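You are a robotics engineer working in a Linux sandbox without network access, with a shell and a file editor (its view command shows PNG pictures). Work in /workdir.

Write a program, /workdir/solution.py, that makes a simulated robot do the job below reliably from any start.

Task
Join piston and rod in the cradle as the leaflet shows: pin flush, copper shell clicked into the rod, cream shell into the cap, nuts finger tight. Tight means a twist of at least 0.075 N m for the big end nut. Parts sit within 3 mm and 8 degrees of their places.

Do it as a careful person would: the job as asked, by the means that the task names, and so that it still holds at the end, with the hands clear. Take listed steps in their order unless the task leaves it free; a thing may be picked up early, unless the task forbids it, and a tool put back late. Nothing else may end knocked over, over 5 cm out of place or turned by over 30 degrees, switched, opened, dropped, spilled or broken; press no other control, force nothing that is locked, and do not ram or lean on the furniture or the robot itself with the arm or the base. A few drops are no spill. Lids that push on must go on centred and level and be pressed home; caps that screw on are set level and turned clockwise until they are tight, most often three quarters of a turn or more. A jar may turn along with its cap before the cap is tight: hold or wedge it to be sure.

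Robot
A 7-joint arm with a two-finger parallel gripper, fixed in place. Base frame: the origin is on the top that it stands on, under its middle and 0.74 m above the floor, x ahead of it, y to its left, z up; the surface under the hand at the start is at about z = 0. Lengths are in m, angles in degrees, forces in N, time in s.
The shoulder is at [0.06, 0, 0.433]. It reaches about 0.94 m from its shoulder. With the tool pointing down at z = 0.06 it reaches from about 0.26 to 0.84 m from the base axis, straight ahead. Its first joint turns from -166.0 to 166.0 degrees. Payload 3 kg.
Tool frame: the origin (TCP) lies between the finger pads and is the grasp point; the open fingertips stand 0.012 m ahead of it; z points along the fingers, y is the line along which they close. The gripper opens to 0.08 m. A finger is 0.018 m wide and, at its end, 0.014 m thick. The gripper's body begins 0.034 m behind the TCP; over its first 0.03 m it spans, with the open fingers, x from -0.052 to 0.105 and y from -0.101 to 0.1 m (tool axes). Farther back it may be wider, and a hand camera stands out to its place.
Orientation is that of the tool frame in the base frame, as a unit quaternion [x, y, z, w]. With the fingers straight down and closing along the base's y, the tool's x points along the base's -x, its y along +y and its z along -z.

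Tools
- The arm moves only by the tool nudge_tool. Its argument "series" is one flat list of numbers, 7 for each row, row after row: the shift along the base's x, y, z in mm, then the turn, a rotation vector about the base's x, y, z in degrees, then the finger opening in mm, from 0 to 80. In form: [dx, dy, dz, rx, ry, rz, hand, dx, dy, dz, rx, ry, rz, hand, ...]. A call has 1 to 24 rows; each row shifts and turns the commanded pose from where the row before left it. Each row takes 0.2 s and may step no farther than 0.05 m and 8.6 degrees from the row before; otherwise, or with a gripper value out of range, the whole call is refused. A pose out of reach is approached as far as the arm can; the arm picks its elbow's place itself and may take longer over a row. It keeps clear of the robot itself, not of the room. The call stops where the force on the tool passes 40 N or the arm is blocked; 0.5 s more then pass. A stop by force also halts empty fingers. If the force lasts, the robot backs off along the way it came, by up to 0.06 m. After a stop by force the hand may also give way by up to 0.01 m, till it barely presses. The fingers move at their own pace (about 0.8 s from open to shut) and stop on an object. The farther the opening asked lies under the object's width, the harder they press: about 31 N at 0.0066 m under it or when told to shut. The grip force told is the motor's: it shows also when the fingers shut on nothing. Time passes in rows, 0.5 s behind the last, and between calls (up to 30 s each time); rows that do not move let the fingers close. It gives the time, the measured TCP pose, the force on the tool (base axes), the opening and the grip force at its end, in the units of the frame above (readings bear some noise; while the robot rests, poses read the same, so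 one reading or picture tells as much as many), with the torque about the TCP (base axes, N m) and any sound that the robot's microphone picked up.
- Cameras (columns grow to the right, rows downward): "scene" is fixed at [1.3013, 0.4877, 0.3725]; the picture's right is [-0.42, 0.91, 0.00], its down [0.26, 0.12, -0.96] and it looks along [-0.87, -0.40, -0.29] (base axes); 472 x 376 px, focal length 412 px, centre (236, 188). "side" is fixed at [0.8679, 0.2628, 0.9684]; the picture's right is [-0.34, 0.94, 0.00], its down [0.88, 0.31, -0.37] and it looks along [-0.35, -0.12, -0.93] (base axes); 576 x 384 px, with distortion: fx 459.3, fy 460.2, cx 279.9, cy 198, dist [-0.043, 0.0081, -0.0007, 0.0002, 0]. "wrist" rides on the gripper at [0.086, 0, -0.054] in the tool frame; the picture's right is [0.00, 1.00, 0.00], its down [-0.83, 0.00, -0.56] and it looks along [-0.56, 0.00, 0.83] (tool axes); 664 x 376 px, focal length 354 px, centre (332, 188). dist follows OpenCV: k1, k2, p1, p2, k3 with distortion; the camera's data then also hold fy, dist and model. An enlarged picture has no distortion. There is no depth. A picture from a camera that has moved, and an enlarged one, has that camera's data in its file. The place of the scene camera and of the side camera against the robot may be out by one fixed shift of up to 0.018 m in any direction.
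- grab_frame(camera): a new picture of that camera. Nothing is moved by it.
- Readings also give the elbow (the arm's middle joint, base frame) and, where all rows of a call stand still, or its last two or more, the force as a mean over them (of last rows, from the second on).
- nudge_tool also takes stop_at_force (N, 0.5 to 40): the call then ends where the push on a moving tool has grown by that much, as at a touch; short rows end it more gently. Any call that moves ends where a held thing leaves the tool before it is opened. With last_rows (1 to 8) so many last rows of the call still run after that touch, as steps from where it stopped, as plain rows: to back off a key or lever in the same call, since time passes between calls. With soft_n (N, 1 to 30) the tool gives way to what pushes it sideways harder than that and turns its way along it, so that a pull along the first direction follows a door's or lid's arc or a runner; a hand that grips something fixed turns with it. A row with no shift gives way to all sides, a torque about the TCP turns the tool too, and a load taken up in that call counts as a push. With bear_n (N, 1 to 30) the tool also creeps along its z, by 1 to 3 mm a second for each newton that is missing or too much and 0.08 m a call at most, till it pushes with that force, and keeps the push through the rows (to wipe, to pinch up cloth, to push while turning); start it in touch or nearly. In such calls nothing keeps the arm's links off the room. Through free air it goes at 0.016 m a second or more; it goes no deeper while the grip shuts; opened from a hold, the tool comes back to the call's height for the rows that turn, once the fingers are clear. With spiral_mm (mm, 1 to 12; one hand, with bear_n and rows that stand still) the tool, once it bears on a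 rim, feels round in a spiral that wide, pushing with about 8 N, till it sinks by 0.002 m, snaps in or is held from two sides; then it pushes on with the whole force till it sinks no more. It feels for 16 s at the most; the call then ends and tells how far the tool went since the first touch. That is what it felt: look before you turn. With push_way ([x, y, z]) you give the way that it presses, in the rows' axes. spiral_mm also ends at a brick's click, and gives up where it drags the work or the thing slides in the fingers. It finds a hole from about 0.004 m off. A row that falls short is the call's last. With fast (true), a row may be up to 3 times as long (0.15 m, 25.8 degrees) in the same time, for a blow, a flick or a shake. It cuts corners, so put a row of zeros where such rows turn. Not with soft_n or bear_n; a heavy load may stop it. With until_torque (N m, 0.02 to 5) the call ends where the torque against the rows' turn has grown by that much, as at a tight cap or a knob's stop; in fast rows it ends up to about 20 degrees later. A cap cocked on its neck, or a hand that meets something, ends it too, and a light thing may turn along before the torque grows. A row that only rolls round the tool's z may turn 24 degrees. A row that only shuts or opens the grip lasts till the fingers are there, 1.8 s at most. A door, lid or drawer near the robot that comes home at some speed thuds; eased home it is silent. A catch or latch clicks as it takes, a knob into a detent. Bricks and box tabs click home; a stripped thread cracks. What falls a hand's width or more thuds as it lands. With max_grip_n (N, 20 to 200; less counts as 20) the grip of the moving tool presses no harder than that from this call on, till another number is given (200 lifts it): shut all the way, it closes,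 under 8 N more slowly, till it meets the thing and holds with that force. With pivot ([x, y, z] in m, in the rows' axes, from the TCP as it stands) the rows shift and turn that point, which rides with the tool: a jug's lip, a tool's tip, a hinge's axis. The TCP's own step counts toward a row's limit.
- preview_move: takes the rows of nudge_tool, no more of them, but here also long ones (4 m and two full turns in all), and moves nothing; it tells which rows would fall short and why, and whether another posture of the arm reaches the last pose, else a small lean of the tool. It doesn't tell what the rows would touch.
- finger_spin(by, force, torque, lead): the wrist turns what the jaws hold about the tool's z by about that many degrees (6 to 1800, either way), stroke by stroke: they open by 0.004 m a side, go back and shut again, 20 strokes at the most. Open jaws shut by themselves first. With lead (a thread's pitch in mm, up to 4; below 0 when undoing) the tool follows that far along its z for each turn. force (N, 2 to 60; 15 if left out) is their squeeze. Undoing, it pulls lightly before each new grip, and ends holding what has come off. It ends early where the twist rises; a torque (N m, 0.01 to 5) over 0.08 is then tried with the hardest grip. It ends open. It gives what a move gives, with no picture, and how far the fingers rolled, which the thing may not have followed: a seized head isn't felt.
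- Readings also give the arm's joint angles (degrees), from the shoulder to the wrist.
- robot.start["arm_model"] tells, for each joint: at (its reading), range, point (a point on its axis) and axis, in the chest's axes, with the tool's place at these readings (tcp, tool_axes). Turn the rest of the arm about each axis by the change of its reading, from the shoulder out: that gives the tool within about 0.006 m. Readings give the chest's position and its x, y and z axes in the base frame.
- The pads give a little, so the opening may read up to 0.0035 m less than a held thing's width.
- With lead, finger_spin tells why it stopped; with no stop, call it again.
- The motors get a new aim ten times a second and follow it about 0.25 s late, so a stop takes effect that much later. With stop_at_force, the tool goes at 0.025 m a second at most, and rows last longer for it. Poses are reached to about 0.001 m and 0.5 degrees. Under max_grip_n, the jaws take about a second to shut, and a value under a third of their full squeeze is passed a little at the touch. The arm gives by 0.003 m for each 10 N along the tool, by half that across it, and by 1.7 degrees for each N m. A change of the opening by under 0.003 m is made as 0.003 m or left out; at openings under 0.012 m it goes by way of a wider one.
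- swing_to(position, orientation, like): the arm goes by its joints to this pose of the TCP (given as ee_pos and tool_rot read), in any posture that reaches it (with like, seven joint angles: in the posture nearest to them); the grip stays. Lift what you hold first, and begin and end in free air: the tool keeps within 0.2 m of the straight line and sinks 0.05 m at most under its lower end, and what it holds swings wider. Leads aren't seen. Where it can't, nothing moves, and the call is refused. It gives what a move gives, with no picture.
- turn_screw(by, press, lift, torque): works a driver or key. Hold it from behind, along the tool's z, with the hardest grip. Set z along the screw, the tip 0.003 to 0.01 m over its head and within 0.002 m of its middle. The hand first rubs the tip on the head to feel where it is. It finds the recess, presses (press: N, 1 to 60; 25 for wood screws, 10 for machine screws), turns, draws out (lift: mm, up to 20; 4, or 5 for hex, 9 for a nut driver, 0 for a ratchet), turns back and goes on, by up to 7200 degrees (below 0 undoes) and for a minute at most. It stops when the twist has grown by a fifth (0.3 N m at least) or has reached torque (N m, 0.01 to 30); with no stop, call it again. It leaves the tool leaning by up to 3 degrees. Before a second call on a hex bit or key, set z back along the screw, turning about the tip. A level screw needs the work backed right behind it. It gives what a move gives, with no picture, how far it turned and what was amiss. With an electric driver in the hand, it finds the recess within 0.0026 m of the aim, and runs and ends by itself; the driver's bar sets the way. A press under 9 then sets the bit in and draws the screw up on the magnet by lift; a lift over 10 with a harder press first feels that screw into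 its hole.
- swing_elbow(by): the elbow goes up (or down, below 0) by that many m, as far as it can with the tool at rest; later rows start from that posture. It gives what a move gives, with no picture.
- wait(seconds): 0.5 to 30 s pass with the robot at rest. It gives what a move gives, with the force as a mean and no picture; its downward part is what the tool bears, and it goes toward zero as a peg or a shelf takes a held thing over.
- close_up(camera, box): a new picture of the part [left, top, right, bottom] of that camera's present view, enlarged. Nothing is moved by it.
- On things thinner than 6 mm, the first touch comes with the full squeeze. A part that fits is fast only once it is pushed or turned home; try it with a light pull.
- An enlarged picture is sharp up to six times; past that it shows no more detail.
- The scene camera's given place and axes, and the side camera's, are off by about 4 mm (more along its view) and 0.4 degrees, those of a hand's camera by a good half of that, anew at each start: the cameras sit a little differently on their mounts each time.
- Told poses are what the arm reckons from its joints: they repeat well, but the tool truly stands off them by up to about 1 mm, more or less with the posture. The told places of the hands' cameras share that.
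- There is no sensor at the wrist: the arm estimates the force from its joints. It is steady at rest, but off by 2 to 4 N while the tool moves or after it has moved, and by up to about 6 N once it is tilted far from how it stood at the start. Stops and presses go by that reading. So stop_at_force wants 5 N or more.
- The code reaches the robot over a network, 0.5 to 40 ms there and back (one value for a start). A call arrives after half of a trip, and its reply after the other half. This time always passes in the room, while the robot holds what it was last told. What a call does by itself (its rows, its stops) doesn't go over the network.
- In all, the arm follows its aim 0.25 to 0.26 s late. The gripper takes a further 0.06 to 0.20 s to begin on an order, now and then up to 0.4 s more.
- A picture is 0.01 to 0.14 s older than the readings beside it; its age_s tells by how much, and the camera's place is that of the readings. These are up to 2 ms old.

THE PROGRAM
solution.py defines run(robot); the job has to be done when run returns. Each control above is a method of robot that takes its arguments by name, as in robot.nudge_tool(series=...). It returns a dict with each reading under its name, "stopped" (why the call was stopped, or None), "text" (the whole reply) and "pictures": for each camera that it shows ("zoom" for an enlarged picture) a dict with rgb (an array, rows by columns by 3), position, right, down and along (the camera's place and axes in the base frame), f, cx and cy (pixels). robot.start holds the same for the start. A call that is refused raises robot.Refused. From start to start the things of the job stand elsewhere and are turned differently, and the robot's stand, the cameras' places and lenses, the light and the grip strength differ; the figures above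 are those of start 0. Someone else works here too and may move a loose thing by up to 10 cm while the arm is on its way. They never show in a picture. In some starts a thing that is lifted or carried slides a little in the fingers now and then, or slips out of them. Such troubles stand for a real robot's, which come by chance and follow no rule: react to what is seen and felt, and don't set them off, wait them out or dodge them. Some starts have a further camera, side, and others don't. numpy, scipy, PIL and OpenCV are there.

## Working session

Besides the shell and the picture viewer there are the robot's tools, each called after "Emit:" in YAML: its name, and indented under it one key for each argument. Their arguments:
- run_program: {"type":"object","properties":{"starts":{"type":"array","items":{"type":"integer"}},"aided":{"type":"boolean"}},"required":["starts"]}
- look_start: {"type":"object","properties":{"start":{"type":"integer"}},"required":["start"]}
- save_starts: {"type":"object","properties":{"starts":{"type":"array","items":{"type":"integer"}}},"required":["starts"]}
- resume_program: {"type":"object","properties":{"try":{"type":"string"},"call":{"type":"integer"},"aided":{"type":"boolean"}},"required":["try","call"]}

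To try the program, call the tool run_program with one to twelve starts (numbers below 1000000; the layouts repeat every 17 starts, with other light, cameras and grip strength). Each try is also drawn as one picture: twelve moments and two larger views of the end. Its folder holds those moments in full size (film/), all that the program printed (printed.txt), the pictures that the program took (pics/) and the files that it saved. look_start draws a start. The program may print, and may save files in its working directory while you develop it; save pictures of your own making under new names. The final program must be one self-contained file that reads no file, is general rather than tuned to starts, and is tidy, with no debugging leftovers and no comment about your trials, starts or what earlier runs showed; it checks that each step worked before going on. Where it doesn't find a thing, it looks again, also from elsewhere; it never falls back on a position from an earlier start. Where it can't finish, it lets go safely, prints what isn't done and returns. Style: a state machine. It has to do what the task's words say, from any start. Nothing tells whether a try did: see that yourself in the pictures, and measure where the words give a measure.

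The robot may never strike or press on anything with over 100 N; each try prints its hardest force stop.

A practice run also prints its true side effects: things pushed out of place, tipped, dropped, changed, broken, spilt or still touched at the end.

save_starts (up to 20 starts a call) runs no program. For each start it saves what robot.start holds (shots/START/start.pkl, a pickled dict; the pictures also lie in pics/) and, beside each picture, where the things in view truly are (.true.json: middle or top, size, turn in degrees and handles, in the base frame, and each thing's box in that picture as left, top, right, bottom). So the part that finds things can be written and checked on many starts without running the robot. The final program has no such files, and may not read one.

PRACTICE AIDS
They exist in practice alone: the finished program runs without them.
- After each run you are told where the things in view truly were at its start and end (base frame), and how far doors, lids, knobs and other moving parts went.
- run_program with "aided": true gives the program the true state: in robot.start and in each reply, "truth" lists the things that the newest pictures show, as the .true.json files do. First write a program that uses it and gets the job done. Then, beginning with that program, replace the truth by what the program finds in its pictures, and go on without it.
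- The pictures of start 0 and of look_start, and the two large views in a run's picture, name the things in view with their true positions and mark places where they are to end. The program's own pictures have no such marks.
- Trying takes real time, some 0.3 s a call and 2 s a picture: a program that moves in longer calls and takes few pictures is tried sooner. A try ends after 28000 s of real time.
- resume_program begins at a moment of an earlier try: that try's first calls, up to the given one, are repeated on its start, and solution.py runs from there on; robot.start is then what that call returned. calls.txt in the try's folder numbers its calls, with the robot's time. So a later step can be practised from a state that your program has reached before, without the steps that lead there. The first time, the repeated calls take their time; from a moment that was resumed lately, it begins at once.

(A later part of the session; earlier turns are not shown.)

```bash
cd /workdir; cat runs/049_start3/log.txt | cut -c1-220 | head -150
```

```text
  cradle 4 0.91 [244.45 439.23   0.27] 90.1
  cradle 5 0.02 [886.72 259.58  -0.  ] -25.0
  cradle 6 0.1 [386.87 679.59   0.18] -158.1
  cradle 8 0.94 [244.85 438.45   2.31] 90.0
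== saved 20 t 21.8 real 26 cpu 5
  track piston [58, 63] 0.76/220 moved [ 0.06 -0.05  0.05] [-0.02 -0.07  0.03] sway [-0.04  0.01  0.03]
  track piston [58, 63] 0.77/221 moved [ 0.01 -0.    0.  ] [-0.   -0.01  0.01] sway [-0.04  0.01  0.03]
  measure piston [58, 63] 0.76/220 [-129.83   26.23   35.86] up [-0.  0.  1.] moved [-0.33  0.33 -1.19]
  track rod [66, 69] 0.82/333 moved [0.05 0.02 0.  ] [ 0.01 -0.01  0.  ] sway [-0.16  0.14  0.14]
  track rod [66, 69] 0.82/332 moved [0. 0. 0.] [-0.  0. -0.] sway [-0.16  0.14  0.14]
  measure rod [66, 69] 0.82/337 [-198.95  -99.71   21.81] up [-1. -0.  0.] moved [ 0.03  0.02 -0.22]
  track cap [73, 77] 0.81/238 moved [-0.   -0.04  0.08] [ 0.03 -0.01 -0.01] sway [-0.04 -0.27 -0.05]
  track cap [73, 77] 0.81/238 moved [-0.   -0.    0.01] [ 0. -0. -0.] sway [-0.04 -0.27 -0.05]
  measure cap [73, 77] 0.81/238 [ 140.3  -188.95   17.57] up [-0.    0.2  -0.98] moved [ 1.32  0.3  -2.13]
  track pin [80, 83] 0.84/319 moved [-0.06  0.16 -0.04] [0.29 0.01 0.24] sway [ 0.06 -0.04 -0.04]
  track pin [80, 83] 0.84/313 moved [-0.02  0.   -0.  ] [ 0.29 -0.01  0.03] sway [ 0.06 -0.03 -0.04]
  measure pin [80, 83] 0.84/314 [230.3    9.76  20.95] up [-0. -0.  1.] moved [ 0.88 -1.01  2.17]
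  track copper shell [86, 90] 0.94/532 moved [ 0.    0.01 -0.01] [ 0.01 -0.    0.  ] sway [ 0.04 -0.16 -0.06]
  track copper shell [86, 90] 0.94/532 moved [-0.  0. -0.] [ 0. -0. -0.] sway [ 0.04 -0.16 -0.06]
  redness 0.17
  redness 0.17
  measure failed the copper shell was taken for the other shell 90 [ 159.23 -104.84   21.69]
  track copper shell [93, 98] 0.92/528 moved [0.02 0.04 0.02] [ 0.07  0.01 -0.02] sway [0.06 0.25 0.14]
  track copper shell [93, 98] 0.92/528 moved [0. 0. 0.] [ 0.  0. -0.] sway [0.06 0.25 0.14]
  redness 0.9
  redness 0.87
  measure copper shell [93, 98] 0.93/534 [125.47  96.18  22.66] up [-0.  0.  1.] moved [1.77 0.17 3.74]
  track cream shell [101, 105] 0.94/525 moved [0.01 0.01 0.01] [ 0.01 -0.    0.  ] sway [ 0.09 -0.19 -0.1 ]
  track cream shell [101, 105] 0.94/525 moved [0. 0. 0.] [ 0. -0. -0.] sway [ 0.09 -0.19 -0.1 ]
  redness 0.17
  redness 0.17
  measure cream shell [101, 105] 0.93/522 [ 159.31 -104.12   22.92] up [0. 0. 1.] moved [-0.72  0.08  1.23]
  track first nut [108, 113] 0.88/364 moved [-0.    0.02 -0.01] [-0.05 -0.   -0.02] sway [ 0.06  0.04 -0.03]
  track first nut [108, 113] 0.88/364 moved [-0.  0. -0.] [-0.01 -0.01 -0.01] sway [ 0.05  0.04 -0.03]
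  measure first nut [108, 113] 0.88/364 [130.48  27.89  18.79] up [-0. -0. -1.] moved [0.74 0.65 2.09]
  track second nut [115, 118] 0.86/340 moved [-0.01  0.07 -0.02] [0.09 0.03 0.21] sway [-0.06  0.1   0.01]
  track second nut [115, 118] 0.86/338 moved [-0.    0.01 -0.  ] [ 0.01 -0.    0.01] sway [-0.06  0.1   0.01]
  measure second nut [115, 118] 0.86/339 [  -8.26 -190.39    7.37] up [-0.  1.  0.] moved [ 4.5  -4.45 -9.01]
== saved 118 t 198.5 real 366 cpu 89
  track piston [122, 127] 0.76/206 moved [0.01 0.01 0.  ] [ 0.   -0.01  0.  ] sway [0.03 0.06 0.03]
  track piston [122, 127] 0.76/206 moved [0. 0. 0.] [ 0. -0. -0.] sway [0.03 0.06 0.03]
  measure piston [122, 127] 0.76/207 [-129.82   26.22   36.08] up [-0. -0.  1.] moved [0.   0.01 0.22]
  track piston [133] 0.79/82 moved [-0.04 -0.    0.05] [-0.03 -0.09  0.08] sway [ 0.  0. -0.]
Setback: the piston was let go for practice.
  cradle fit 155 0.74/199 [0.53 0.05]
  cradle fit 155 0.75/201 [0.55 0.05]
== saved 155 t 253.5 real 451 cpu 98
  measure failed the piston is not where it seemed to be 157 [  7.3  -43.96  78.19]
  measure failed the piston is not where it seemed to be 159 [  7.31 -23.96  78.19]
  measure failed the piston is not where it seemed to be 161 [-12.7  -43.95  78.19]
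  measure failed the piston is not where it seemed to be 164 [ 27.3  -43.98  78.19]
  measure failed the piston is not where it seemed to be 167 [  7.28 -63.96  78.19]
  measure failed the piston is not where it seemed to be 170 [-12.69 -23.95  78.2 ]
  measure failed the piston is not where it seemed to be 173 [ 27.31 -23.98  78.19]
  measure failed the piston is not where it seemed to be 176 [-12.72 -63.95  78.19]
  measure failed the piston is not where it seemed to be 179 [ 27.28 -63.98  78.19]
  measure failed the piston is not where it seemed to be 182 [ 7.33 -3.96 78.2 ]
  measure failed the piston is not where it seemed to be 185 [-32.7  -43.93  78.19]
  measure failed the piston is not where it seemed to be 188 [ 47.3  -44.    78.19]
== saved 188 t 298.7 real 530 cpu 124
  track piston [224, 228] 0.70/167 moved [-0.11  0.08 -0.03] [ 0.02  0.12 -0.02] sway [-0.26  0.03  0.05]
  track piston [224, 228] 0.70/167 moved [-0.02  0.01 -0.  ] [0.01 0.02 0.  ] sway [-0.25  0.03  0.04]
  measure piston [224, 228] 0.70/167 [ 12.5  -61.68  62.52] up [-0.16  0.7   0.69] moved [-0.77  0.25  0.83]
== saved 228 t 348.2 real 604 cpu 144
  track piston [230, 234] 0.73/183 moved [-0.06  0.03 -0.06] [ 0.03  0.03 -0.01] sway [0.08 0.16 0.01]
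  track piston [230, 234] 0.73/182 moved [-0.01  0.01 -0.01] [ 0.  0. -0.] sway [0.08 0.15 0.01]
  measure piston [230, 234] 0.73/182 [ 12.18 -61.82  62.56] up [-0.16  0.7   0.69] moved [ 0.14 -0.32  0.04]
plan SeatPiston piston cost 2.2 w54 skew (0, 0, 0) tilt 20 > -28 [ 59.  37.  -1. 115.  15.  46.  47.] [  57.   34.    0.  123.   34.   44. -152.]
  track piston [240] 0.70/59 moved [ 0.27 -0.11 -0.  ] [ 0.2  -0.05 -0.05] sway [-0. -0.  0.]
  track piston [249] 0.62/24 moved [ 0.04 -0.1  -0.09] [-1.43  0.   -0.01] sway [-0.01  0.04  0.01]
  track piston [251] 0.59/21 moved [ 0.12  0.27 -0.03] [-0.83  0.01 -0.  ] sway [ 0.03  0.   -0.08]
 #253 nudge_tool [  0.    0.  -12.2   0.    0.    0. ] g0 {'stop_at_force': 6} [248.2 439.9  82.7] F [-0.2, 1.2, -2.3] T [-0.08, 0.1, 0.1] o54.0/39.4  stopped in row 4: FORCE's line, as far along as the tool got 
push piston 6.45 0.3
 #254 nudge_tool [ 0.    0.   -6.42  0.    0.    0.  ] g0 {'stop_at_force': 9} [248.2 440.   78.3] F [-2.2, 1.2, 2.1] T [-0.13, -0.19, -0.04] o54.0/39.7  stopped in row 3: FORCE's line, as far along as the tool got 
push piston 2.12 0.7
  track piston [259, 261] 0.74/203 moved [-0.01 -0.12  0.62] [-0.16  0.1   0.19] sway [ 0.04 -0.08  0.15]
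inspect piston [-0.05 -0.19  0.62] [-0.16  0.1   0.19]
== saved 261 t 395.5 real 671 cpu 151
  track piston [263, 265] 0.71/185 moved [-0.17  0.01  0.47] [-0.15 -0.1   0.24] sway [-0.02  0.01  0.14]
inspect piston [-0.13 -0.05  0.47] [-0.15 -0.1   0.24]
  track rod [267, 270] 0.76/298 moved [ 0.01 -0.    0.  ] [-0.    0.01 -0.02] sway [ 0.01 -0.15 -0.15]
  track rod [267, 270] 0.76/298 moved [0. 0. 0.] [ 0. -0.  0.] sway [ 0.01 -0.16 -0.15]
  measure rod [267, 270] 0.77/303 [-198.91  -99.68   21.99] up [-1. -0.  0.] moved [-0.03  0.04  0.18]
  track rod [274] 0.67/109 moved [-0.15  0.05 -0.53] [ 0.17  0.04 -0.04] sway [ 0.  0. -0.]
Setback: the rod was let go for practice.
  cradle fit 303 0.88/220 [0.25 0.01]
  cradle fit 303 0.88/220 [0.25 0.01]
== saved 303 t 457.2 real 745 cpu 164
  measure failed the rod is not where it seemed to be 305 [ -2.84  -5.19 158.83]
  measure failed the rod is not where it seemed to be 307 [ -2.82  14.81 167.83]
  measure failed the rod is not where it seemed to be 309 [-22.84  -5.18 158.83]
  measure failed the rod is not where it seemed to be 311 [ 17.16  -5.21 158.83]
  measure failed the rod is not where it seemed to be 313 [ -2.85 -25.19 167.82]
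  measure failed the rod is not where it seemed to be 315 [-22.82  14.82 167.83]
  measure failed the rod is not where it seemed to be 317 [ 17.18  14.79 167.83]
  measure failed the rod is not where it seemed to be 319 [-22.85 -25.18 167.83]
  measure failed the rod is not where it seemed to be 321 [ 17.15 -25.21 167.82]
  measure failed the rod is not where it seemed to be 324 [-42.84  -5.16 128.83]
  measure failed the rod is not where it seemed to be 328 [ 37.16  -5.22 131.83]
  measure failed the rod is not where it seemed to be 330 [ -2.87 -45.19 167.82]
== saved 330 t 498.5 real 829 cpu 189
  track rod [399, 401] 0.83/327 moved [0.02 0.   0.01] [ 0.   -0.01 -0.  ] sway [0.16 0.08 0.01]
  track rod [399, 401] 0.83/327 moved [ 0.  0. -0.] [ 0. -0.  0.] sway [0.16 0.08 0.01]
  measure rod [399, 401] 0.83/327 [61.59 18.95 65.9 ] up [ 0.71  0.   -0.7 ] moved [ 0.28 -0.22  2.64]
== saved 401 t 569.4 real 935 cpu 217
plan LayDown rod cost 4.8 w25.8 skew (0, 0, 0) tilt 51 > 6 [75. 66. -0. 65. -7. 99. -7.] [ 71.  35. -21. 141.  52.  18. -29.]
  track rod [406] 0.75/102 moved [ 0.1   0.2  -0.02] [-0.01  0.02 -0.06] sway [-0. -0. -0.]
  track rod [430] 0.79/50 moved [-0.69  0.26  0.58] [ 0.08 -0.62  0.01] sway [-0.17  0.2   0.05]
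push rod 0.55 0.3
  track rod [437, 440] 0.79/345 moved [ 0.01 -0.01 -0.02] [-0.    0.02 -0.04] sway [-0.11  0.03 -0.09]
  track rod [437, 440] 0.79/343 moved [-0.  0. -0.] [ 0.    0.   -0.01] sway [-0.11  0.03 -0.09]
  measure rod [437, 440] 0.77/331 [-179.7  -130.38   21.82] up [1. 0. 0.] moved [ 0.38  0.3  -0.17]
== saved 440 t 620.2 real 998 cpu 226
  track piston [443, 445] 0.75/200 moved [0.27 0.79 0.53] [-0.13 -0.13 -7.56] sway [-0.31 -0.1  -0.02]
inspect piston [0.32 0.73 0.53] [-0.13 -0.13 -7.56]
Setback: the piston does not sit squarely in the cup.
  cradle fit 450 0.91/266 [0.95 0.19]
  cradle fit 450 0.91/265 [0.97 0.19]
== saved 450 t 636.6 real 1014 cpu 228
  track piston [452, 456] 0.76/203 moved [-0.   -0.    0.02] [-0.    0.01  0.  ] sway [ 0.05 -0.07  0.1 ]
  track piston [452, 456] 0.76/203 moved [ 0.   -0.    0.01] [-0.01  0.   -0.  ] sway [ 0.05 -0.07  0.09]
  measure piston [452, 456] 0.77/210 [ 0.64  0.79 70.24] up [-0.  0.  1.] moved [-0.    0.37  0.11]
plan SeatPiston piston cost 2.0 w54 skew (0, 0, 0) tilt -28 > -28 [  60.   31.   -0.  127.   41.   41. -149.] [  57.   34.    0.  123.   34.   44. -152.]
  track piston [461] 0.67/49 moved [-0.27 -0.12 -0.19] [-0.24 -0.02  0.12] sway [-0.  0.  0.]
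  track piston [469] 0.60/22 moved [-0.08  0.07  0.1 ] [ 1.24 -0.03 -0.03] sway [-0.01  0.08 -0.  ]
  track piston [471] 0.55/18 moved [-0.05 -0.12 -0.01] [ 0.74 -0.01 -0.04] sway [ 0.06 -0.14  0.03]
 #473 nudge_tool [  0.    0.  -12.2   0.    0.    0. ] g0 {'stop_at_force': 6} [248.1 440.2  81.6] F [-1.2, 1.1, -2.1] T [-0.19, -0.11, -0.06] o54.0/40.0  stopped in row 5: FORCE's line, as far along as the tool got 
push piston 5.72 0.2
 #474 nudge_tool [ 0.    0.   -5.71  0.    0.    0.  ] g0 {'stop_at_force': 9} [248.  440.2  81.5] F [-1.6, 0.7, -0.6] T [-0.19, -0.05, -0.07] o54.0/39.9  stopped in row 3: FORCE's line, as far along as the tool got 
push piston 5.62 0.2
  track piston [479, 481] 0.72/196 moved [0.05 0.25 0.61] [-0.19  0.07 -0.2 ] sway [ 0.06 -0.09  0.09]
inspect piston [0.02 0.16 0.61] [-0.19  0.07 -0.2 ]
== saved 481 t 677.2 real 1074 cpu 235
  track piston [483, 485] 0.74/201 moved [-0.02  0.36  0.48] [-0.15 -0.07 -0.27] sway [-0.07  0.09 -0.08]
inspect piston [0.01 0.3  0.48] [-0.15 -0.07 -0.27]
  track rod [487, 489] 0.79/325 moved [-0.03 -0.02  0.  ] [-0.01  0.02 -0.02] sway [-0.04 -0.06  0.11]
  track rod [487, 489] 0.79/325 moved [-0.  0.  0.] [-0. -0.  0.] sway [-0.04 -0.06  0.1 ]
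  measure rod [487, 489] 0.79/324 [-179.87 -130.58   22.18] up [1. 0. 0.] moved [ 0.2  -0.16  0.36]
plan StandRod rod cost 4.1 w25.8 skew (0, 0, 0) tilt -10 > 80 [  12.   35.   20.  139.  -34.   21. -147.] [ 30.  27.  18. 150. 137.  71.  -0.]
  track rod [492] 0.74/128 moved [ 0.01  0.11 -0.68] [-0.05  0.11  0.02] sway [ 0.  0. -0.]
  track rod [513] 0.63/69 moved [-0.14  0.24 -0.16] [-0.21 -0.17 -0.03] sway [-0.23 -0.01  0.02]
  track rod [515] 0.65/74 moved [-0.17  0.16 -0.05] [-0.09 -0.    0.03] sway [-0.09 -0.02 -0.09]
 #517 nudge_tool [  0.01   0.   -27.5    0.    -0.    -0.  ] g0 {'stop_at_force': 6} [247.6 434.5 156.4] F [-2.2, -0.1, -3.6] T [0.12, 0.1, -0.34] o26.0/40.1  stopped in row 4: FORCE's line, as far along as the tool got 
push rod 24.26 0.3
  track rod [519] 0.62/66 moved [-0.01  0.05  0.01] [-0.07 -0.05 -0.02] sway [-0.09 -0.08 -0.04]
push rod 0.78 0.4
push rod 1.1 0.4
  track rod [529, 532] 0.65/194 moved [-0.53  0.36 -0.51] [ 0.12  0.12 -0.16] sway [-0.09 -0.    0.23]
inspect rod [-0.66  0.49 -0.51] [ 0.12  0.12 -0.16]
== saved 532 t 741.3 real 1156 cpu 244
```

```bash
cd /workdir
grep -v '^  track\|measure failed' runs/049_start3/log.txt | cut -c1-200 | sed -n '75,220p'
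```

```text
push pin 24.38 0.1
 #573 nudge_tool [ -0.12 -29.5   -0.04   0.     0.     0.  ] g0 {'stop_at_force': 6} [246.1 521.5  77.4] F [-0.2, 2.0, -2.4] T [-0.1, -0.06, -0.1] o14.7/40.0  stopped in row 5: FORCE's line, as far al
push pin 24.45 0.3
 #577 nudge_tool [ -0.12 -29.5   -0.04   0.     0.     0.  ] g0 {'stop_at_force': 6} [244.4 521.7  77.4] F [1.3, 2.1, -3.8] T [-0.06, 0.14, -0.09] o14.7/39.5  stopped in row 5: FORCE's line, as far al
push pin 25.02 0.1
 #582 nudge_tool [ -0.12 -29.5   -0.04   0.     0.     0.  ] g0 {'stop_at_force': 6} [245.9 521.9  78.7] F [0.5, 3.1, -2.0] T [-0.22, 0.04, -0.21] o14.7/39.8  stopped in row 4: FORCE's line, as far al
push pin 25.22 0.2
 #587 nudge_tool [ -0.12 -29.5   -0.04   0.     0.     0.  ] g0 {'stop_at_force': 6} [245.1 522.   77.8] F [-0.7, 1.8, -2.1] T [-0.18, -0.04, -0.19] o14.7/40.5  stopped in row 4: FORCE's line, as far 
push pin 25.68 0.3
 #591 nudge_tool [ -0.12 -29.5   -0.04   0.     0.     0.  ] g0 {'stop_at_force': 6} [244.5 521.6  76. ] F [-0.8, 2.1, -2.0] T [-0.11, 0.04, -0.12] o14.7/39.7  stopped in row 4: FORCE's line, as far a
push pin 25.29 0.2
 #596 nudge_tool [ -0.12 -29.5   -0.04   0.    -0.    -0.  ] g0 {'stop_at_force': 6} [243.9 521.4  77.8] F [0.3, 2.3, -1.8] T [-0.06, -0.04, -0.15] o14.7/40.1  stopped in row 4: FORCE's line, as far a
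push pin 25.25 0.2
 #600 nudge_tool [ -0.12 -29.5   -0.04  -0.    -0.    -0.  ] g0 {'stop_at_force': 6} [247.2 521.4  77.1] F [0.3, 0.1, -2.3] T [-0.11, 0.04, -0.17] o14.7/39.7  stopped in row 4: FORCE's line, as far al
push pin 25.35 0.1
 #604 nudge_tool [ -0.12 -29.5   -0.04  -0.    -0.    -0.  ] g0 {'stop_at_force': 6} [245.6 497.4  79.5] F [0.0, 1.2, -1.7] T [-0.14, -0.03, -0.1] o14.9/40.1  stopped in row 12: FORCE's line, as far a
push pin 1.77 0.2
 #612 nudge_tool [ -0.14 -34.47  -0.05   0.     0.     0.  ] g0 {'stop_at_force': 6} [245.4 481.5  73.8] F [0.6, 3.4, -4.2] T [-0.11, 0.17, -0.15] o0.0/31.0  stopped in row 14: FORCE's line, as far al
inspect pin [-0.48 -0.04  0.04] [-0. -0.  0.]
== saved 621 t 843.2 real 1283 cpu 257
  redness 0.89
  redness 0.88
  measure copper shell [628, 632] 0.89/490 [125.37  96.07  23.01] up [0. 0. 1.] moved [ 0.11 -0.1   0.35]
plan LayDown copper shell cost 3.6 w43 skew (0, 0, 0) tilt 30 > 30 [ 84.  44.   4. 112. -61.  38. -40.] [ 43.  34.   2. 133. -35.  41. -14.]
push copper shell 0.84 0.3
  redness 0.92
  redness 0.89
  measure copper shell [676, 678] 0.90/491 [-180.   -130.4    22.51] up [0. 0. 1.] moved [ 0.4  -0.   -0.22]
== saved 678 t 918.4 real 1391 cpu 278
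  redness 0.9
  redness 0.89
  measure copper shell [686, 689] 0.93/514 [-179.75 -130.47   22.79] up [0. 0. 1.] moved [0.07 0.25 0.28]
Setback: the copper shell was let go for practice.
  cradle fit 722 0.89/227 [0.9  0.01]
  cradle fit 722 0.89/227 [0.93 0.02]
== saved 722 t 975.8 real 1466 cpu 286
  redness 0.88
  redness 0.91
  measure copper shell [741, 745] 0.86/291 [ -0.13  12.9  164.33] up [0.   0.03 1.  ] moved [ -1.61  18.92 -23.72]
perched copper shell 745 [ -0.  13. 164.] [0.   0.03 1.  ]
== saved 745 t 1025.1 real 1541 cpu 306
  redness 0.54
  redness 0.89
  measure copper shell [753, 757] 0.90/396 [ -0.41  11.91 165.97] up [0.   0.12 0.99] moved [ 0.98 -0.28  1.64]
plan ClickShell copper shell cost 3.6 w19.6 skew (0, 0, 0) tilt 7 > 7 [ 64.  11.   5. 144. -18.  24. -94.] [ 65.  11.   4. 144. -18.  25. -94.]
push copper shell 0.49 0.2
 #778 nudge_tool [  2.12  -0.14 -17.87   0.     0.     0.  ] g0 {'stop_at_force': 5} [233.7 441.1 171. ] F [-1.5, -1.5, 0.2] T [0.05, 0.05, -0.25] o0.0/31.0  stopped in row 8: FORCE's line, as far alo
press [-0.66  1.82  7.58] [-1.5 -1.5  0.2] {'snap'}
inspect copper shell [-0.09 -0.19 -0.06] [-0.34  0.18 -0.07]
== saved 795 t 1095.6 real 1616 cpu 318
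  measure cap [799, 802] 0.75/246 [ 140.28 -188.85   17.6 ] up [-0.    0.19 -0.98] moved [-0.1  -0.02  0.04]
plan LayDown cap cost 3.4 w74.8 skew (0, 0, 0) tilt -23 > -20 [ 51.  62.   1.  77.  28.  51. -96.] [  20.   33.   16.  136.  -13.   33. -163.]
 #825 nudge_tool [ 0.   0.  -8.3  0.   0.   0. ] g0 {'stop_at_force': 5} [376.8 261.2  36.3] F [-2.0, 0.1, -0.3] T [-0.16, -0.24, -0.14] o74.8/40.1  stopped in row 4: FORCE's line, as far along as the
push cap 1.23 0.3
  measure cap [829, 832] 0.77/260 [-179.78 -129.9    27.17] up [-0. -0. -1.] moved [-0.11  0.22  0.53]
== saved 832 t 1150.5 real 1689 cpu 331
  measure cap [834, 837] 0.82/285 [-180.09 -129.87   27.21] up [-0. -0. -1.] moved [-0.03 -0.31  0.04]
  redness 0.16
  redness 0.17
  measure cream shell [840, 842] 0.95/562 [ 159.06 -104.05   22.9 ] up [0. 0. 1.] moved [-0.07 -0.25 -0.02]
Setback: the cream shell was let go for practice.
  cradle fit 874 0.93/234 [1.04 0.05]
  cradle fit 874 0.93/234 [1.06 0.05]
== saved 874 t 1211.9 real 1772 cpu 343
  redness 0.18
  redness 0.18
  measure cream shell [876, 878] 0.94/527 [-168.95 -131.87   35.68] up [0.   0.78 0.62] moved [  2.01   0.55 -16.1 ]
perched cream shell 878 [-169. -132.   36.] [0.   0.78 0.62]
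== saved 878 t 1222.2 real 1792 cpu 349
  measure cap [881, 886] 0.80/228 [-180.13 -130.13   27.28] up [-0.  0. -1.] moved [ 0.26 -0.05  0.07]
  redness 0.17
  redness 0.18
  measure cream shell [889, 892] 0.82/354 [-168.5  -131.41   35.5 ] up [-0.   0.8  0.6] moved [-0.45  0.45 -0.18]
plan LayDown cream shell cost 6.0 w19.6 skew (0, 0, 0) tilt 68 > 15 [ 13.  45.   0. 126.  67.  71.   9.] [ 77.  26. -15. 153.  68.  22.  -4.]
 #915 nudge_tool [ 0.   0.  -8.3  0.   0.   0. ] g0 {'stop_at_force': 5} [238.3 260.   40.4] F [-2.6, 2.0, 0.8] T [-0.13, -0.31, -0.11] o18.3/40.0  stopped in row 4: FORCE's line, as far along as the 
push cream shell 0.38 0.3
  redness 0.16
  redness 0.33
  measure cream shell [919, 922] 0.97/434 [-179.5    -9.97   22.91] up [ 0.   -0.01  1.  ] moved [-0.04  0.5   0.16]
== saved 922 t 1293.4 real 1880 cpu 366
  measure cap [924, 927] 0.79/270 [-179.9  -129.84   27.2 ] up [-0.  0. -1.] moved [-0.3   0.23 -0.08]
  redness 0.17
  redness 0.2
  measure cream shell [929, 933] 0.95/547 [-179.45  -10.01   22.8 ] up [-0. -0.  1.] moved [ 0.05  0.06 -0.11]
plan ClickShell cream shell cost 1.1 w19.6 skew (0, 0, 0) tilt 0 > -0 [  8.  35.  26. 149. -97.  15. -54.] [  1.  35.  26. 142. -69.  15. -29.]
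push cream shell 0.48 0.2
 #958 nudge_tool [  0.   0. -18.   0.   0.   0.] g0 {'stop_at_force': 5} [376.1 260.6  38.4] F [-2.2, 0.5, 0.9] T [-0.04, -0.3, -0.18] o0.0/31.0  stopped in row 7: FORCE's line, as far along as the to
 #964 nudge_tool [-0.05 -0.15 -2.    0.    0.    0.  ] g0  [376.1 260.6  36.7] F [-4.3, -0.3, 29.0] T [-0.21, -0.13, -0.07] o0.0/31.1   ['heard: snap']
press [0.47 0.49 7.26] [-4.3 -0.3 29. ] {'snap'}
  measure cap [968, 971] 0.78/222 [-179.92 -129.77   27.23] up [-0. -0. -1.] moved [-0.06 -0.02  0.02]
inspect cream shell [-0.05  0.05 -0.09] [-0.09 -0.01  1.03]
== saved 978 t 1378.0 real 1981 cpu 382
  measure cap [985, 988] 0.81/300 [-179.9  -129.72   27.22] up [-0. -0. -1.] moved [-0.05  0.03 -0.01]
plan LayDown cap cost 4.3 w74.8 skew (0, 0, 0) tilt 56 > -29 [37. 56. -0. 94.  5. 86.  3.] [  24.   35.    9.  131.   16.   40. -161.]
 #996 nudge_tool [ 7.67  4.87 36.86  0.03  0.06  0.22] g0  [387.5 267.9  72.6] F [-0.7, 2.7, -2.1] T [-0.29, -0.05, 0.0] o34.9/0.0  stopped in row 3: the held thing left the tool; the commanded pose i
Setback: the cap has slipped out of the fingers.
  cradle fit 1001 0.93/217 [0.39 0.15]
  cradle fit 1001 0.93/217 [0.39 0.15]
== saved 1001 t 1417.5 real 2023 cpu 391
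  measure cap [1039, 1042] 0.81/304 [-179.84 -130.03   27.63] up [-0.  0. -1.] moved [-0.43  0.29  0.87]
== saved 1042 t 1454.4 real 2068 cpu 401
  measure cap [1051, 1054] 0.81/300 [-179.64 -129.82   27.46] up [-0.  0. -1.] moved [-0.21  0.2  -0.17]
plan LayDown cap cost 4.4 w74.8 skew (0, 0, 0) tilt 56 > -29 [37. 56. -0. 94.  4. 86.  3.] [  24.   35.    9.  131.   16.   40. -161.]
push cap 0.65 0.3
  measure cap [1074, 1077] 0.77/265 [-180.25 -131.17   22.13] up [1. 0. 0.] moved [ 1.17 -0.25  0.14]
== saved 1077 t 1511.6 real 2136 cpu 414
  measure cap [1085, 1088] 0.80/283 [-180.15 -130.83   22.15] up [1. 0. 0.] moved [-0.34  0.1   0.02]
Setback: the cap was let go for practice.
 #1125 nudge_tool [0. 0. 0. 0. 0. 0.] g80  [309.3 445.5 269. ] F [-0.3, 1.7, -2.7] T [-0.15, -0.13, -0.13] o80.0/0.0   ['heard: thud']
  cradle fit 1130 0.95/239 [0.36 0.01]
  cradle fit 1130 0.95/239 [0.37 0.01]
== saved 1130 t 1582.9 real 2228 cpu 421
== saved 1169 t 1644.9 real 2303 cpu 447
Setback: the cap is nowhere to be seen.
Setback: the cap is not in its place.
  cradle fit 1386 0.90/225 [0.86 0.04]
  cradle fit 1386 0.90/225 [0.87 0.04]
== saved 1386 t 1922.2 real 2639 cpu 554
Setback: the cap is nowhere to be seen.
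Setback: the cap is not in its place.
  cradle fit 1602 0.91/230 [0.73 0.06]
  cradle fit 1602 0.91/230 [0.75 0.06]
== saved 1602 t 2212.6 real 2990 cpu 663
Setback: the cap is nowhere to be seen.
Not fitted: cap, first nut, second nut.
```

```bash
cd /workdir; cat src/h_steps.py
```

```text
# ------------------------------------------------------------------------------------- steps

def tilt_of(tool):
    """How far the fingers lean from straight down; below zero where the camera is then under the hand."""
    return np.copysign(angle(tool[:3, 2], -EZ), tool[2, 0])


class Step:
    """One step of the leaflet: where a part belongs, how it gets there and how that is checked."""
    approach = ()               # the part's poses on its way in, relative to its seat
    retries = [(x * mm, y * mm) for mm in (0.8, 1.6) for x, y in [(1, 0), (-1, 0), (0, 1), (0, -1)]]    # mm aside
    removable = True            # whether a part that sits badly is taken out and fitted anew
    rests = None                # the part's rests, if this step wants another one than its first

    def __init__(self, job, part, hosts=()):
        self.arm, self.bench, self.sight, self.hand = job.arm, job.bench, job.sight, job.hand
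        self.part, self.hosts = part, hosts

    def seats(self):
        """The poses in which the part is fitted."""
        raise NotImplementedError

    def suits(self, tool):
        """What it costs to hold the part with this pose of the tool in the seat's frame; None if it won't do."""
        return 0

    def choices(self):
        """The seats that the part may be brought to."""
        return self.seats()

    def plan(self):
        options = [(grasp, [seat @ stage @ twin for stage in self.approach], cost)
                   for twin, grasp in product(self.part.twins, self.part.grasps)
                   if (cost := self.suits(twin @ grasp.tool)) is not None for seat in self.choices()]
        picks = self.hand.picks(self.part, list(dict.fromkeys(grasp for grasp, _, _ in options)))
        return next(self.hand.plans(self.part, picks, options, self.hosts), None)

    def measure_hosts(self):
        """Measure anew what the part goes onto: the cap lies loose, and the rod has play in its fork."""
        bench = self.bench
        if bench.cap in self.hosts:
            self.sight.measure(bench.cap)
        if bench.rod in self.hosts:
            seen = self.sight.examine(bench.rod, *StandRod.SIGHTING, [bench.fixture])
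            if seen.agreement < 0.48:
                raise Setback('the rod is not where it was left')
            bench.rod.pose = seen.pose

    def prepare(self):
        """Measure what this step needs; returns the step that can be done now, with its plan."""
        self.measure_hosts()
        self.sight.measure(self.part)
        plan = self.plan()
        return (self, plan) if plan else LayDown(self, self.part, self.rests).prepare()

    def enter(self, hover, goal, slack, ahead=0.012):
        """Take the held part from where it hovers into a fit, aiming anew until it goes in; returns the mm left."""
        hand, way = self.hand, unit((goal - hover)[:3, 3])
        across = np.delete(goal[:3, :3], np.abs(way @ goal[:3, :3]).argmax(), 1)
        for aside in [(0, 0), (0, 0), *self.retries]:
            hand.move(hover)
            hand.aim(self.hosts, ahead)
            if hand.cramped(goal, self.hosts):
                raise Setback(f'the {self.part.name} sits too crooked in the fingers')
            offset = across @ aside * MM
            hand.move(moved(hover, offset + way * 1.5 * MM))
            left = hand.push(moved(goal, offset))
            if left < slack:
                return left
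        hand.move(hover)
        raise Setback(f'the {self.part.name} does not go in')

    def let_go(self, gap=8):
        self.hand.release(gap)
        self.part.engaged = True

    def inspect(self, *how):
        """Measure the part in its seat; returns its shift (mm) and turn (degrees) from there."""
        part = self.part
        part.pose = seat = self.seats()[0]
        seen = self.sight.examine(part, *how, self.hosts)
        if seen.agreement < 0.45:
            raise Lost(part, 'is not in its place')
        part.pose = seen.pose
        error = inverse(seat) @ part.pose
        return error[:3, 3] / MM, Rotation.from_matrix(error[:3, :3]).as_rotvec(degrees=True)

    def require(self, condition, fault):
        if not condition:
            self.part.engaged &= not self.removable
            raise Setback(f'the {self.part.name} {fault}')

    def finish(self):
        self.part.fitted = True

    def join(self, host):
        """Count the part as a piece of its host from now on."""
        host.shape = host.shape.joined(self.part.shape, inverse(host.pose) @ self.seats()[0])
        self.part.pose, self.part.fitted = None, True


class SeatPiston(Step):
    approach = shift(y=-35, z=30), shift(z=13), shift()

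    def seats(self):
        return [self.bench.cradle @ PISTON_SEAT]

    def suits(self, tool):
        return abs(tilt_of(tool) + 24) / 20 if tool[1, 2] > 0.1 and tilt_of(tool) > -50 else None

    def fit(self, plan):
        _, hover, seat = plan.path
        floor = seat @ shift(z=-0.7)
        if self.enter(hover, floor, 7) > 2.5:
            self.hand.push(floor, force=9)
        self.let_go()
        self.hand.withdraw()

    def check(self):
        off, turned = self.inspect([(160, 210), range(-20, 201, 20), (45, 60)], spread(1.5, [2, 2, 4]),
                                   [shift(z=z) @ T for z in (0, 4) for T in wobbles(PISTON)])
        self.require(np.linalg.norm(off) < 2.2 and np.linalg.norm(turned) < 4, 'does not sit squarely in the cup')


class StandRod(Step):
    approach = (turn(x=ROD_LEAN) @ shift(y=-12, z=50) @ turn(x=3), turn(x=ROD_LEAN) @ shift(z=29) @ turn(x=3),
                turn(x=ROD_LEAN + 3), shift())
    retries = [(side * mm, 0) for mm in (0.6, 1.2, 1.8, *np.arange(0.3, 2.2, 0.15), 2.5, 3) for side in (1, -1)]
    SIGHTING = ([(210, 260), [*range(-40, 61, 20), *range(120, 221, 20)], (20, 35)], spread(1.5, 2),
                [turn(x, y, z) for x, y, z in product(range(-6, 7, 2), repeat=3)])

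    def seats(self):
        return [pose(apply(self.bench.piston.pose, EZ * PIN_HEIGHT * MM), (self.bench.cradle @ ROD_SEAT)[:3, :3])]

    def suits(self, tool):
        return abs(abs(tilt_of(tool)) - 72) / 15 + 2 * (tilt_of(tool) < 0) if 55 < abs(tilt_of(tool)) < 95 else None

    def prepare(self):
        """Lay the rod aside if it has fallen against the piston, and see that the piston has not been turned."""
        rod, piston, aside = self.part, self.bench.piston, LayDown(self, self.part)
        if rod.shape.boxes.gap(rod.pose, piston.shape.boxes.at(piston.pose))[0] < 10 and (plan := aside.plan()):
            return aside, plan
        piston.fitted = False
        SeatPiston(self, piston, [self.bench.fixture]).check()
        piston.fitted = True
        return super().prepare()

    def fit(self, plan):
        _, hover, upright, seat = plan.path
        self.enter(hover, upright, 2.5)
        axis = self.seats()[0][:3, 0]
        leaning = [pose(seat[:3, 3]) @ turn(*axis * a) @ pose(R=seat[:3, :3]) for a in (8, 6, 4, 2, 0.7)]
        self.hand.push(*leaning, force=8)
        if apart(self.part.pose, seat)[1] > 4:
            self.hand.move(upright, hover)
            raise Setback('the rod does not go into the fork')
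        self.let_go()
        self.hand.withdraw()

    def check(self):
        off, turned = self.inspect(*self.SIGHTING)
        self.require(np.linalg.norm(off) < 2.8 and np.linalg.norm(turned) < 6, 'does not stand as it should')


class InsertPin(Step):
    approach = shift(x=-75, z=15), shift(x=-58), shift(x=-27)
    removable = False
    ends = ()                   # the seats along whose x the fingertips have room to push

    def seats(self):
        return [self.bench.piston.pose @ shift(z=PIN_HEIGHT) @ twin for twin in HALF_TURNS]

    def choices(self):
        return self.ends

    def suits(self, tool):
        if tool[0, 3] < 0 < tool[0, 2] and -34 < tilt_of(tool) < -14:
            return abs(tilt_of(tool) + 20) / 10 + 4 * abs(tool[2, 1])

    def pushes(self, seat):
        """The paths on which the shut fingertips can push the pin along a seat's x, and their costs."""
        paths, costs = [], []
        for aside, tilt, roll in product((0, 20, -20, 40, -40), range(28, 81, 4), (0, 180)):
            tool = turn(y=180 - tilt) @ turn(z=roll)
            tips = apply(tool, fingertips(0).corners)
            nose = tips[tips[:, 0].argmax()] * [1, 0, 1]
            paths.append([seat @ turn(x=aside) @ shift(x=-PIN_LENGTH / 2 - back) @ pose(-nose) @ tool
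                          for back in (50, 0)])
            costs.append((abs(tilt - 64) + abs(aside)) / 20)
        return paths, costs

    def prepare(self):
        efforts = [min(self.hand.costs(paths, [0] * len(paths), self.hosts, [self.part])[0] + costs)
                   for paths, costs in map(self.pushes, self.seats())]
        self.ends = [seat for seat, effort in zip(self.seats(), efforts) if effort <= min(efforts) + 1.5]
        return super().prepare()

    def fit(self, plan):
        _, hover, inside = plan.path
        self.enter(hover, inside, 3, 0)
        self.let_go()
        self.hand.withdraw()
        self.push_home(6)

    def push_home(self, force):
        """Push with shut fingertips until they meet the piston's boss, which leaves the pin flush with it."""
        arm = self.arm
        seat = max(self.seats(), key=lambda seat: seat[:3, 0] @ (seat - self.part.pose)[:3, 3])
        along, proud = seat[:3, 0], apart(seat, self.part.pose)[0]
        start, home = self.hand.reach(*self.pushes(seat), 0, [self.part, *self.hosts])
        arm.glide(moved(home, -along * (proud + 5) * MM))
        arm.go(moved(home, along * 1 * MM), step=2.5, stop_at_force=force)
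        arm.glide(start)
        arm.set_grip(60)

    def check(self):
        for pushes_left in (2, 1, 0):
            off, _ = self.inspect([(140, 190), (30, 45, 135, 150), (20, 35)], spread([3, 0.1, 0.1], 0.1),
                                  [shift(x=x) for x in range(-36, 37)])
            if abs(off[0]) < 1.8:
                return
            self.require(pushes_left, 'is not flush')
            self.push_home(11 - 2 * pushes_left)


class ClickShell(Step):
    approach = shift(z=45), shift(z=26), shift(z=2.5)

    def __init__(self, job, part, host, seat):
        super().__init__(job, part, [host])
        self.host, self.seat = host, seat

    def seats(self):
        seat = self.host.pose @ self.seat
        return [seat] if self.host.fitted or angle(seat[:3, 2], EZ) < 3 else []

    def prepare(self):
        self.arm.heard.clear()
        self.measure_hosts()
        if self.seats():
            self.sight.measure(self.part)
            if plan := self.plan():
                return self, plan
        host_to_blame = not self.host.fitted and (not self.seats() or self.hand.picks(self.part, self.part.grasps))
        return LayDown(self, self.host if host_to_blame else self.part).prepare()

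    def fit(self, plan):
        _, hover, above = plan.path
        self.enter(hover, above, 2.5)
        self.let_go(4)
        self.press(above @ shift(z=-2.5) @ plan.grasp.tool)

    def press(self, tool):
        """Press the shell home with the shut fingertips."""
        arm = self.arm
        arm.glide(tool @ shift(z=-14))
        arm.set_grip(0)
        if 'snap' not in arm.heard:
            arm.press(tool @ shift(z=4), 36)
        arm.glide(tool @ shift(z=-45))
        arm.set_grip(60)

    def check(self):
        for presses_left in (2, 1, 0):
            self.measure_hosts()
            if not self.seats():
                raise Lost(self.part, f'is no longer in the {self.host.name}')
            off, turned = self.inspect([(140, 190), range(0, 360, 20), (40, 55)], spread(1.5, [5, 1, 1]),
                                       [shift(z=z) @ turn(x=a) for z in range(5) for a in range(-24, 25, 3)])
            self.require(abs(off[0]) < 2.5 and np.abs(turned).max() < 7, 'lies askew')
            if ('snap' in self.arm.heard and abs(off[2]) < 2) or (not presses_left and abs(off[2]) < 0.5):
                return
            self.require(presses_left, 'does not click in')
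            tools = [self.seats()[0] @ grasp.tool for grasp in self.part.grasps]
            self.press(self.hand.reach([[T @ shift(z=-45), T] for T in tools], 0, 0, [self.part, self.host])[-1])

    def finish(self):
        self.arm.heard.clear()
        self.join(self.host)


class FitCap(Step):
    approach = shift(z=62), shift(z=STUD_TOP - ROD_LENGTH + 4), shift()
    rests = [ON_FACE, UPRIGHT, UPSIDE_DOWN]

    def seats(self):
        return [self.bench.rod.pose @ shift(z=ROD_LENGTH)]

    def suits(self, tool):
        tilt = tilt_of(tool)
        return abs(tilt - 64) / 15 + 3 * (tilt < 0) if 0 < tilt < 85 or -50 < tilt < -30 else None

    def prepare(self):
        if 'pop' in self.arm.heard:
            self.part.shape, self.bench.cream.fitted = CAP, False
            raise Lost(self.bench.cream, 'has been knocked out of the cap')
        return super().prepare()

    def fit(self, plan):
        _, hover, seat = plan.path
        self.enter(hover, seat @ shift(z=-0.5), 4)
        self.let_go()
        self.hand.withdraw()

    def check(self):
        off, turned = self.inspect([(150, 200), [*range(-40, 41, 20), *range(140, 221, 20)], (20, 35)], spread(1.5, 2),
                                   [shift(z=z) @ turn(x=a) for z in range(0, 25, 2) for a in range(-9, 10, 3)])
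        self.require(np.linalg.norm(off) < 2 and np.linalg.norm(turned) < 4, 'does not sit down on the rod')

    def finish(self):
        self.join(self.bench.rod)


class RunNut(Step):
    approach = shift(z=35), shift(z=14), shift()
    removable = False
    START = 8.0                 # mm over its seat at which the nut meets the stud
    HIGH = 16.0                 # mm over the seat at which the tool can turn all round above the cap's back
    LOW = 14.0                  # mm over the seat at which it can turn by 30 degrees to either side of the bore
    TIGHT = 0.15                # N m

    def __init__(self, job, part, side):
        super().__init__(job, part, [job.bench.rod])
        self.side = side

    def seats(self):
        return [self.bench.rod.pose @ shift(y=self.side * STUD_Y, z=ROD_LENGTH + CAP_HEIGHT + NUT_HEIGHT / 2)]

    def suits(self, tool):
        return 3 * abs(tool[1, 1]) if tool[2, 2] < -0.99 else None

    def fit(self, plan):
        self.enter(plan.path[1], moved(plan.path[2], self.seats()[0][:3, 2] * (self.START - 2) * MM), 2.9, 0.015)
        self.hand.part, self.part.engaged = None, True
        self.spin(1080)
        self.hand.withdraw(20)

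    def spin(self, by):
        """Turn the nut by so many degrees; returns whether it came tight."""
        reply = self.arm.call('finger_spin', by=float(by), force=20, lead=PITCH, torque=self.TIGHT)
        self.arm.aim, self.arm.grip = self.arm.pose, self.arm.opening
        return 'torque' in (reply['stopped'] or '')

    def roll(self, T):
        """The angle, about the stud, from the rod's bore to the y of a frame."""
        x, y = (inverse(self.seats()[0]) @ T)[:2, 1]
        return np.degrees(np.arctan2(y, x))

    def tool(self, level, roll):
        return self.seats()[0] @ shift(z=level) @ turn(z=roll - 90) @ turn(y=180)

    def locate(self):
        """Measure the nut from where the hand is; returns its height and how far aside the tool has to aim."""
        part, seat = self.part, self.seats()[0]
        view = self.arm.picture(seat[:3, 3], 0.025)
        strays = [seat @ shift(z=z) @ turn(z=a) for z in range(10) for a in range(0, 60, 10)]
        seen = self.sight.track(part, [view], strays, 2, spread([0.5, 0.5, 2], [2, 2, 10]), hosts=self.hosts)
        if seen.agreement < 0.45:
            raise Lost(part, 'is not on its stud')
        part.pose = seen.pose
        off = (inverse(seat) @ part.pose)[:3, 3]
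        return off[2] / MM, self.arm.drift(view) + seat[:3, :2] @ off[:2]

    def straddle(self, level, aside):
        """Put the open fingers beside the flats that lie most nearly across the bore; returns their roll."""
        arm, flats = self.arm, (self.roll(self.part.pose) + 22) % 60 - 22
        now, least = self.roll(arm.pose), np.degrees(arm.q[6]) - 30         # leaves the wrist room for a stroke
        rolls = np.linspace(now, now + least + (flats - now - least) % 180, 4)
        path = [self.tool(max(level, self.HIGH) + 2, roll) for roll in rolls] + [self.tool(level, rolls[-1])]
        arm.glide(*[moved(T, aside) for T in path])
        return flats

    def run_down(self):
        """Turn the nut nearly down to its seat, with wide strokes above the cap's back."""
        for _ in range(5):
            height, aside = self.locate()
            if height < 0.9:
                return
            drop = min(height - 0.4, 3 * PITCH)
            self.straddle(max(self.HIGH + drop, self.LOW + height), aside)
            self.spin(360 * drop / PITCH)

    def tighten(self):
        """Turn the nut with short strokes beside the cap's back, until it refuses to go on time after time."""
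        refusals = 0
        height, aside = self.locate()
        for _ in range(26):
            self.require(height < 1.5, 'does not run down its stud')
            flats = self.straddle(self.LOW + max(height, 0), aside)
            stroke = min(flats + 30, 40)
            tight = self.spin(stroke)
            height, aside = self.locate()
            followed = (flats - self.roll(self.part.pose) + 10) % 60 - 10
            refusals = refusals + 1 if tight or followed < 0.4 * stroke else 0
            if refusals >= (2 if tight else 3) and height < 0.9:
                return
        raise Setback(f'the {self.part.name} does not come tight')

    def check(self):
        paths = [[self.tool(level, roll) for level in (45, 25)] for roll in (0, 180)]
        self.hand.reach(paths, 0, 21, [self.part, *self.hosts])
        self.run_down()
        self.tighten()
        self.hand.withdraw()

    def finish(self):
        self.join(self.bench.rod)


class LayDown(Step):
    """Lays a part down in another place or attitude, from which a step can be done."""

    def __init__(self, step, part, rests=None):
        super().__init__(step, part)
        self.step, self.rests = step, rests or part.rests

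    def prepare(self):
        plan = self.plan()
        self.require(plan, 'cannot be got at')
        return self, plan

    def holds(self, picks, rest):
        """The best ways (cost, grasp, attitude, rest) to hold the part over level ground in or near a rest."""
        part, ways = self.part, []
        about = pose(part.shape.middle)
        for up in np.unique(np.round([(rest @ twin)[2, :3] for twin in part.twins], 4) + 0, axis=0):
            lying = aligning(up, EZ)
            for grasp, lean in product(picks, (0, 5, -5, 10, -10, 15, -15, 20, -20)):
                attitude = lying @ about @ turn(*grasp.tool[:3, 1] * lean) @ inverse(about)
                tool = moved(attitude, -EZ * apply(attitude, part.shape.corners)[:, 2].min()) @ grasp.tool
                if tool[2, 2] < -0.4:
                    room = (HAND + WRIST).gap(tool, LEVEL)[0] - 2
                    if room > 1 and fingers(grasp.opening).gap(tool, LEVEL)[0] > -1:
                        cost = picks[grasp][0] + abs(lean) / 5 + 3 * np.exp(-room / 4)
                        ways.append((cost, grasp, attitude, lying, lean))
        return sorted(ways, key=lambda way: way[0])[:6]

    def ways(self, picks, rest):
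        """Plans that lay the part in a rest, the cheap ones first and each with another outcome."""
        part, bench, options, places, outcomes = self.part, self.bench, [], {}, set()
        choices = product(self.holds(picks, rest), bench.free_spots(part), range(0, 360, 30))
        for (_, grasp, attitude, lying, lean), (cost, spot), yaw in choices:
            frame = pose(spot) @ turn(z=yaw) @ pose(-apply(lying, part.shape.middle))
            low = bench.rested(part.shape, frame @ attitude)
            path = [moved(low, EZ * 0.04), low]
            places[id(path)] = bench.rested(part.shape, frame @ lying)
            options.append((grasp, path, cost + abs(lean) / 5))
        for plan in self.hand.plans(part, picks, options):
            plan.outcome = places[id(plan.path)]
            if (outcome := plan.outcome.round(3).tobytes()) not in outcomes:
                outcomes.add(outcome)
                yield plan

    def prospect(self, place):
        """What the step would cost with the part in some place."""
        with self.bench.supposing({self.part: place}):
            plan = self.step.plan()
        return plan.cost if plan else np.inf

    def far_prospect(self, place):
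        """What it would cost to take the part from some place and lay it in the rest that the step wants."""
        part = self.part
        with self.bench.supposing({part: place}):
            holds = self.holds(self.hand.picks(part, part.grasps + part.other_grasps), self.rests[0])
        return holds[0][0] if holds else np.inf

    def plan(self):
        """A way to where the step can be done; else to where it can after one more; else any way."""
        picks = self.hand.any_picks(self.part)
        for prospect, rest in product([self.prospect, self.far_prospect, lambda place: 0], self.rests):
            rated = ((plan.cost + prospect(plan.outcome), plan) for plan in islice(self.ways(picks, rest), 40))
            if hopeful := list(islice(((cost, plan) for cost, plan in rated if np.isfinite(cost)), 5)):
                return min(hopeful, key=lambda pair: pair[0])[1]

    def fit(self, plan):
        low = self.hand.landing(plan.path[-1], plan.tools[-1])
        self.hand.move(moved(low, EZ * 8 * MM))
        self.hand.set_down(low)
        self.part.pose = plan.outcome

    def check(self):
        self.sight.measure(self.part)

    def finish(self):
        """Laying a part down completes no step."""


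class Clear(LayDown):
    """Moves a part in good time from a place where the standing rod would shut it off."""

    def assembly(self):
        bench, rod = self.bench, self.bench.cradle @ ROD_SEAT
        return {bench.piston: bench.cradle @ PISTON_SEAT, bench.rod: rod, bench.cap: rod @ shift(z=ROD_LENGTH)}

    def needed(self):
        with self.bench.supposing({**self.assembly(), self.part: moved(self.part.pose, -0.7 * MM * EZ)}):
            later = cheapest(self.hand.any_picks(self.part))
        return later > 3 and later > cheapest(self.hand.any_picks(self.part)) + 1

    def prepare(self):
        self.sight.measure(self.part)
        return super().prepare()

    def prospect(self, place):
        with self.bench.supposing({**self.assembly(), self.part: place}):
            return cheapest(self.hand.picks(self.part, self.part.grasps))
```

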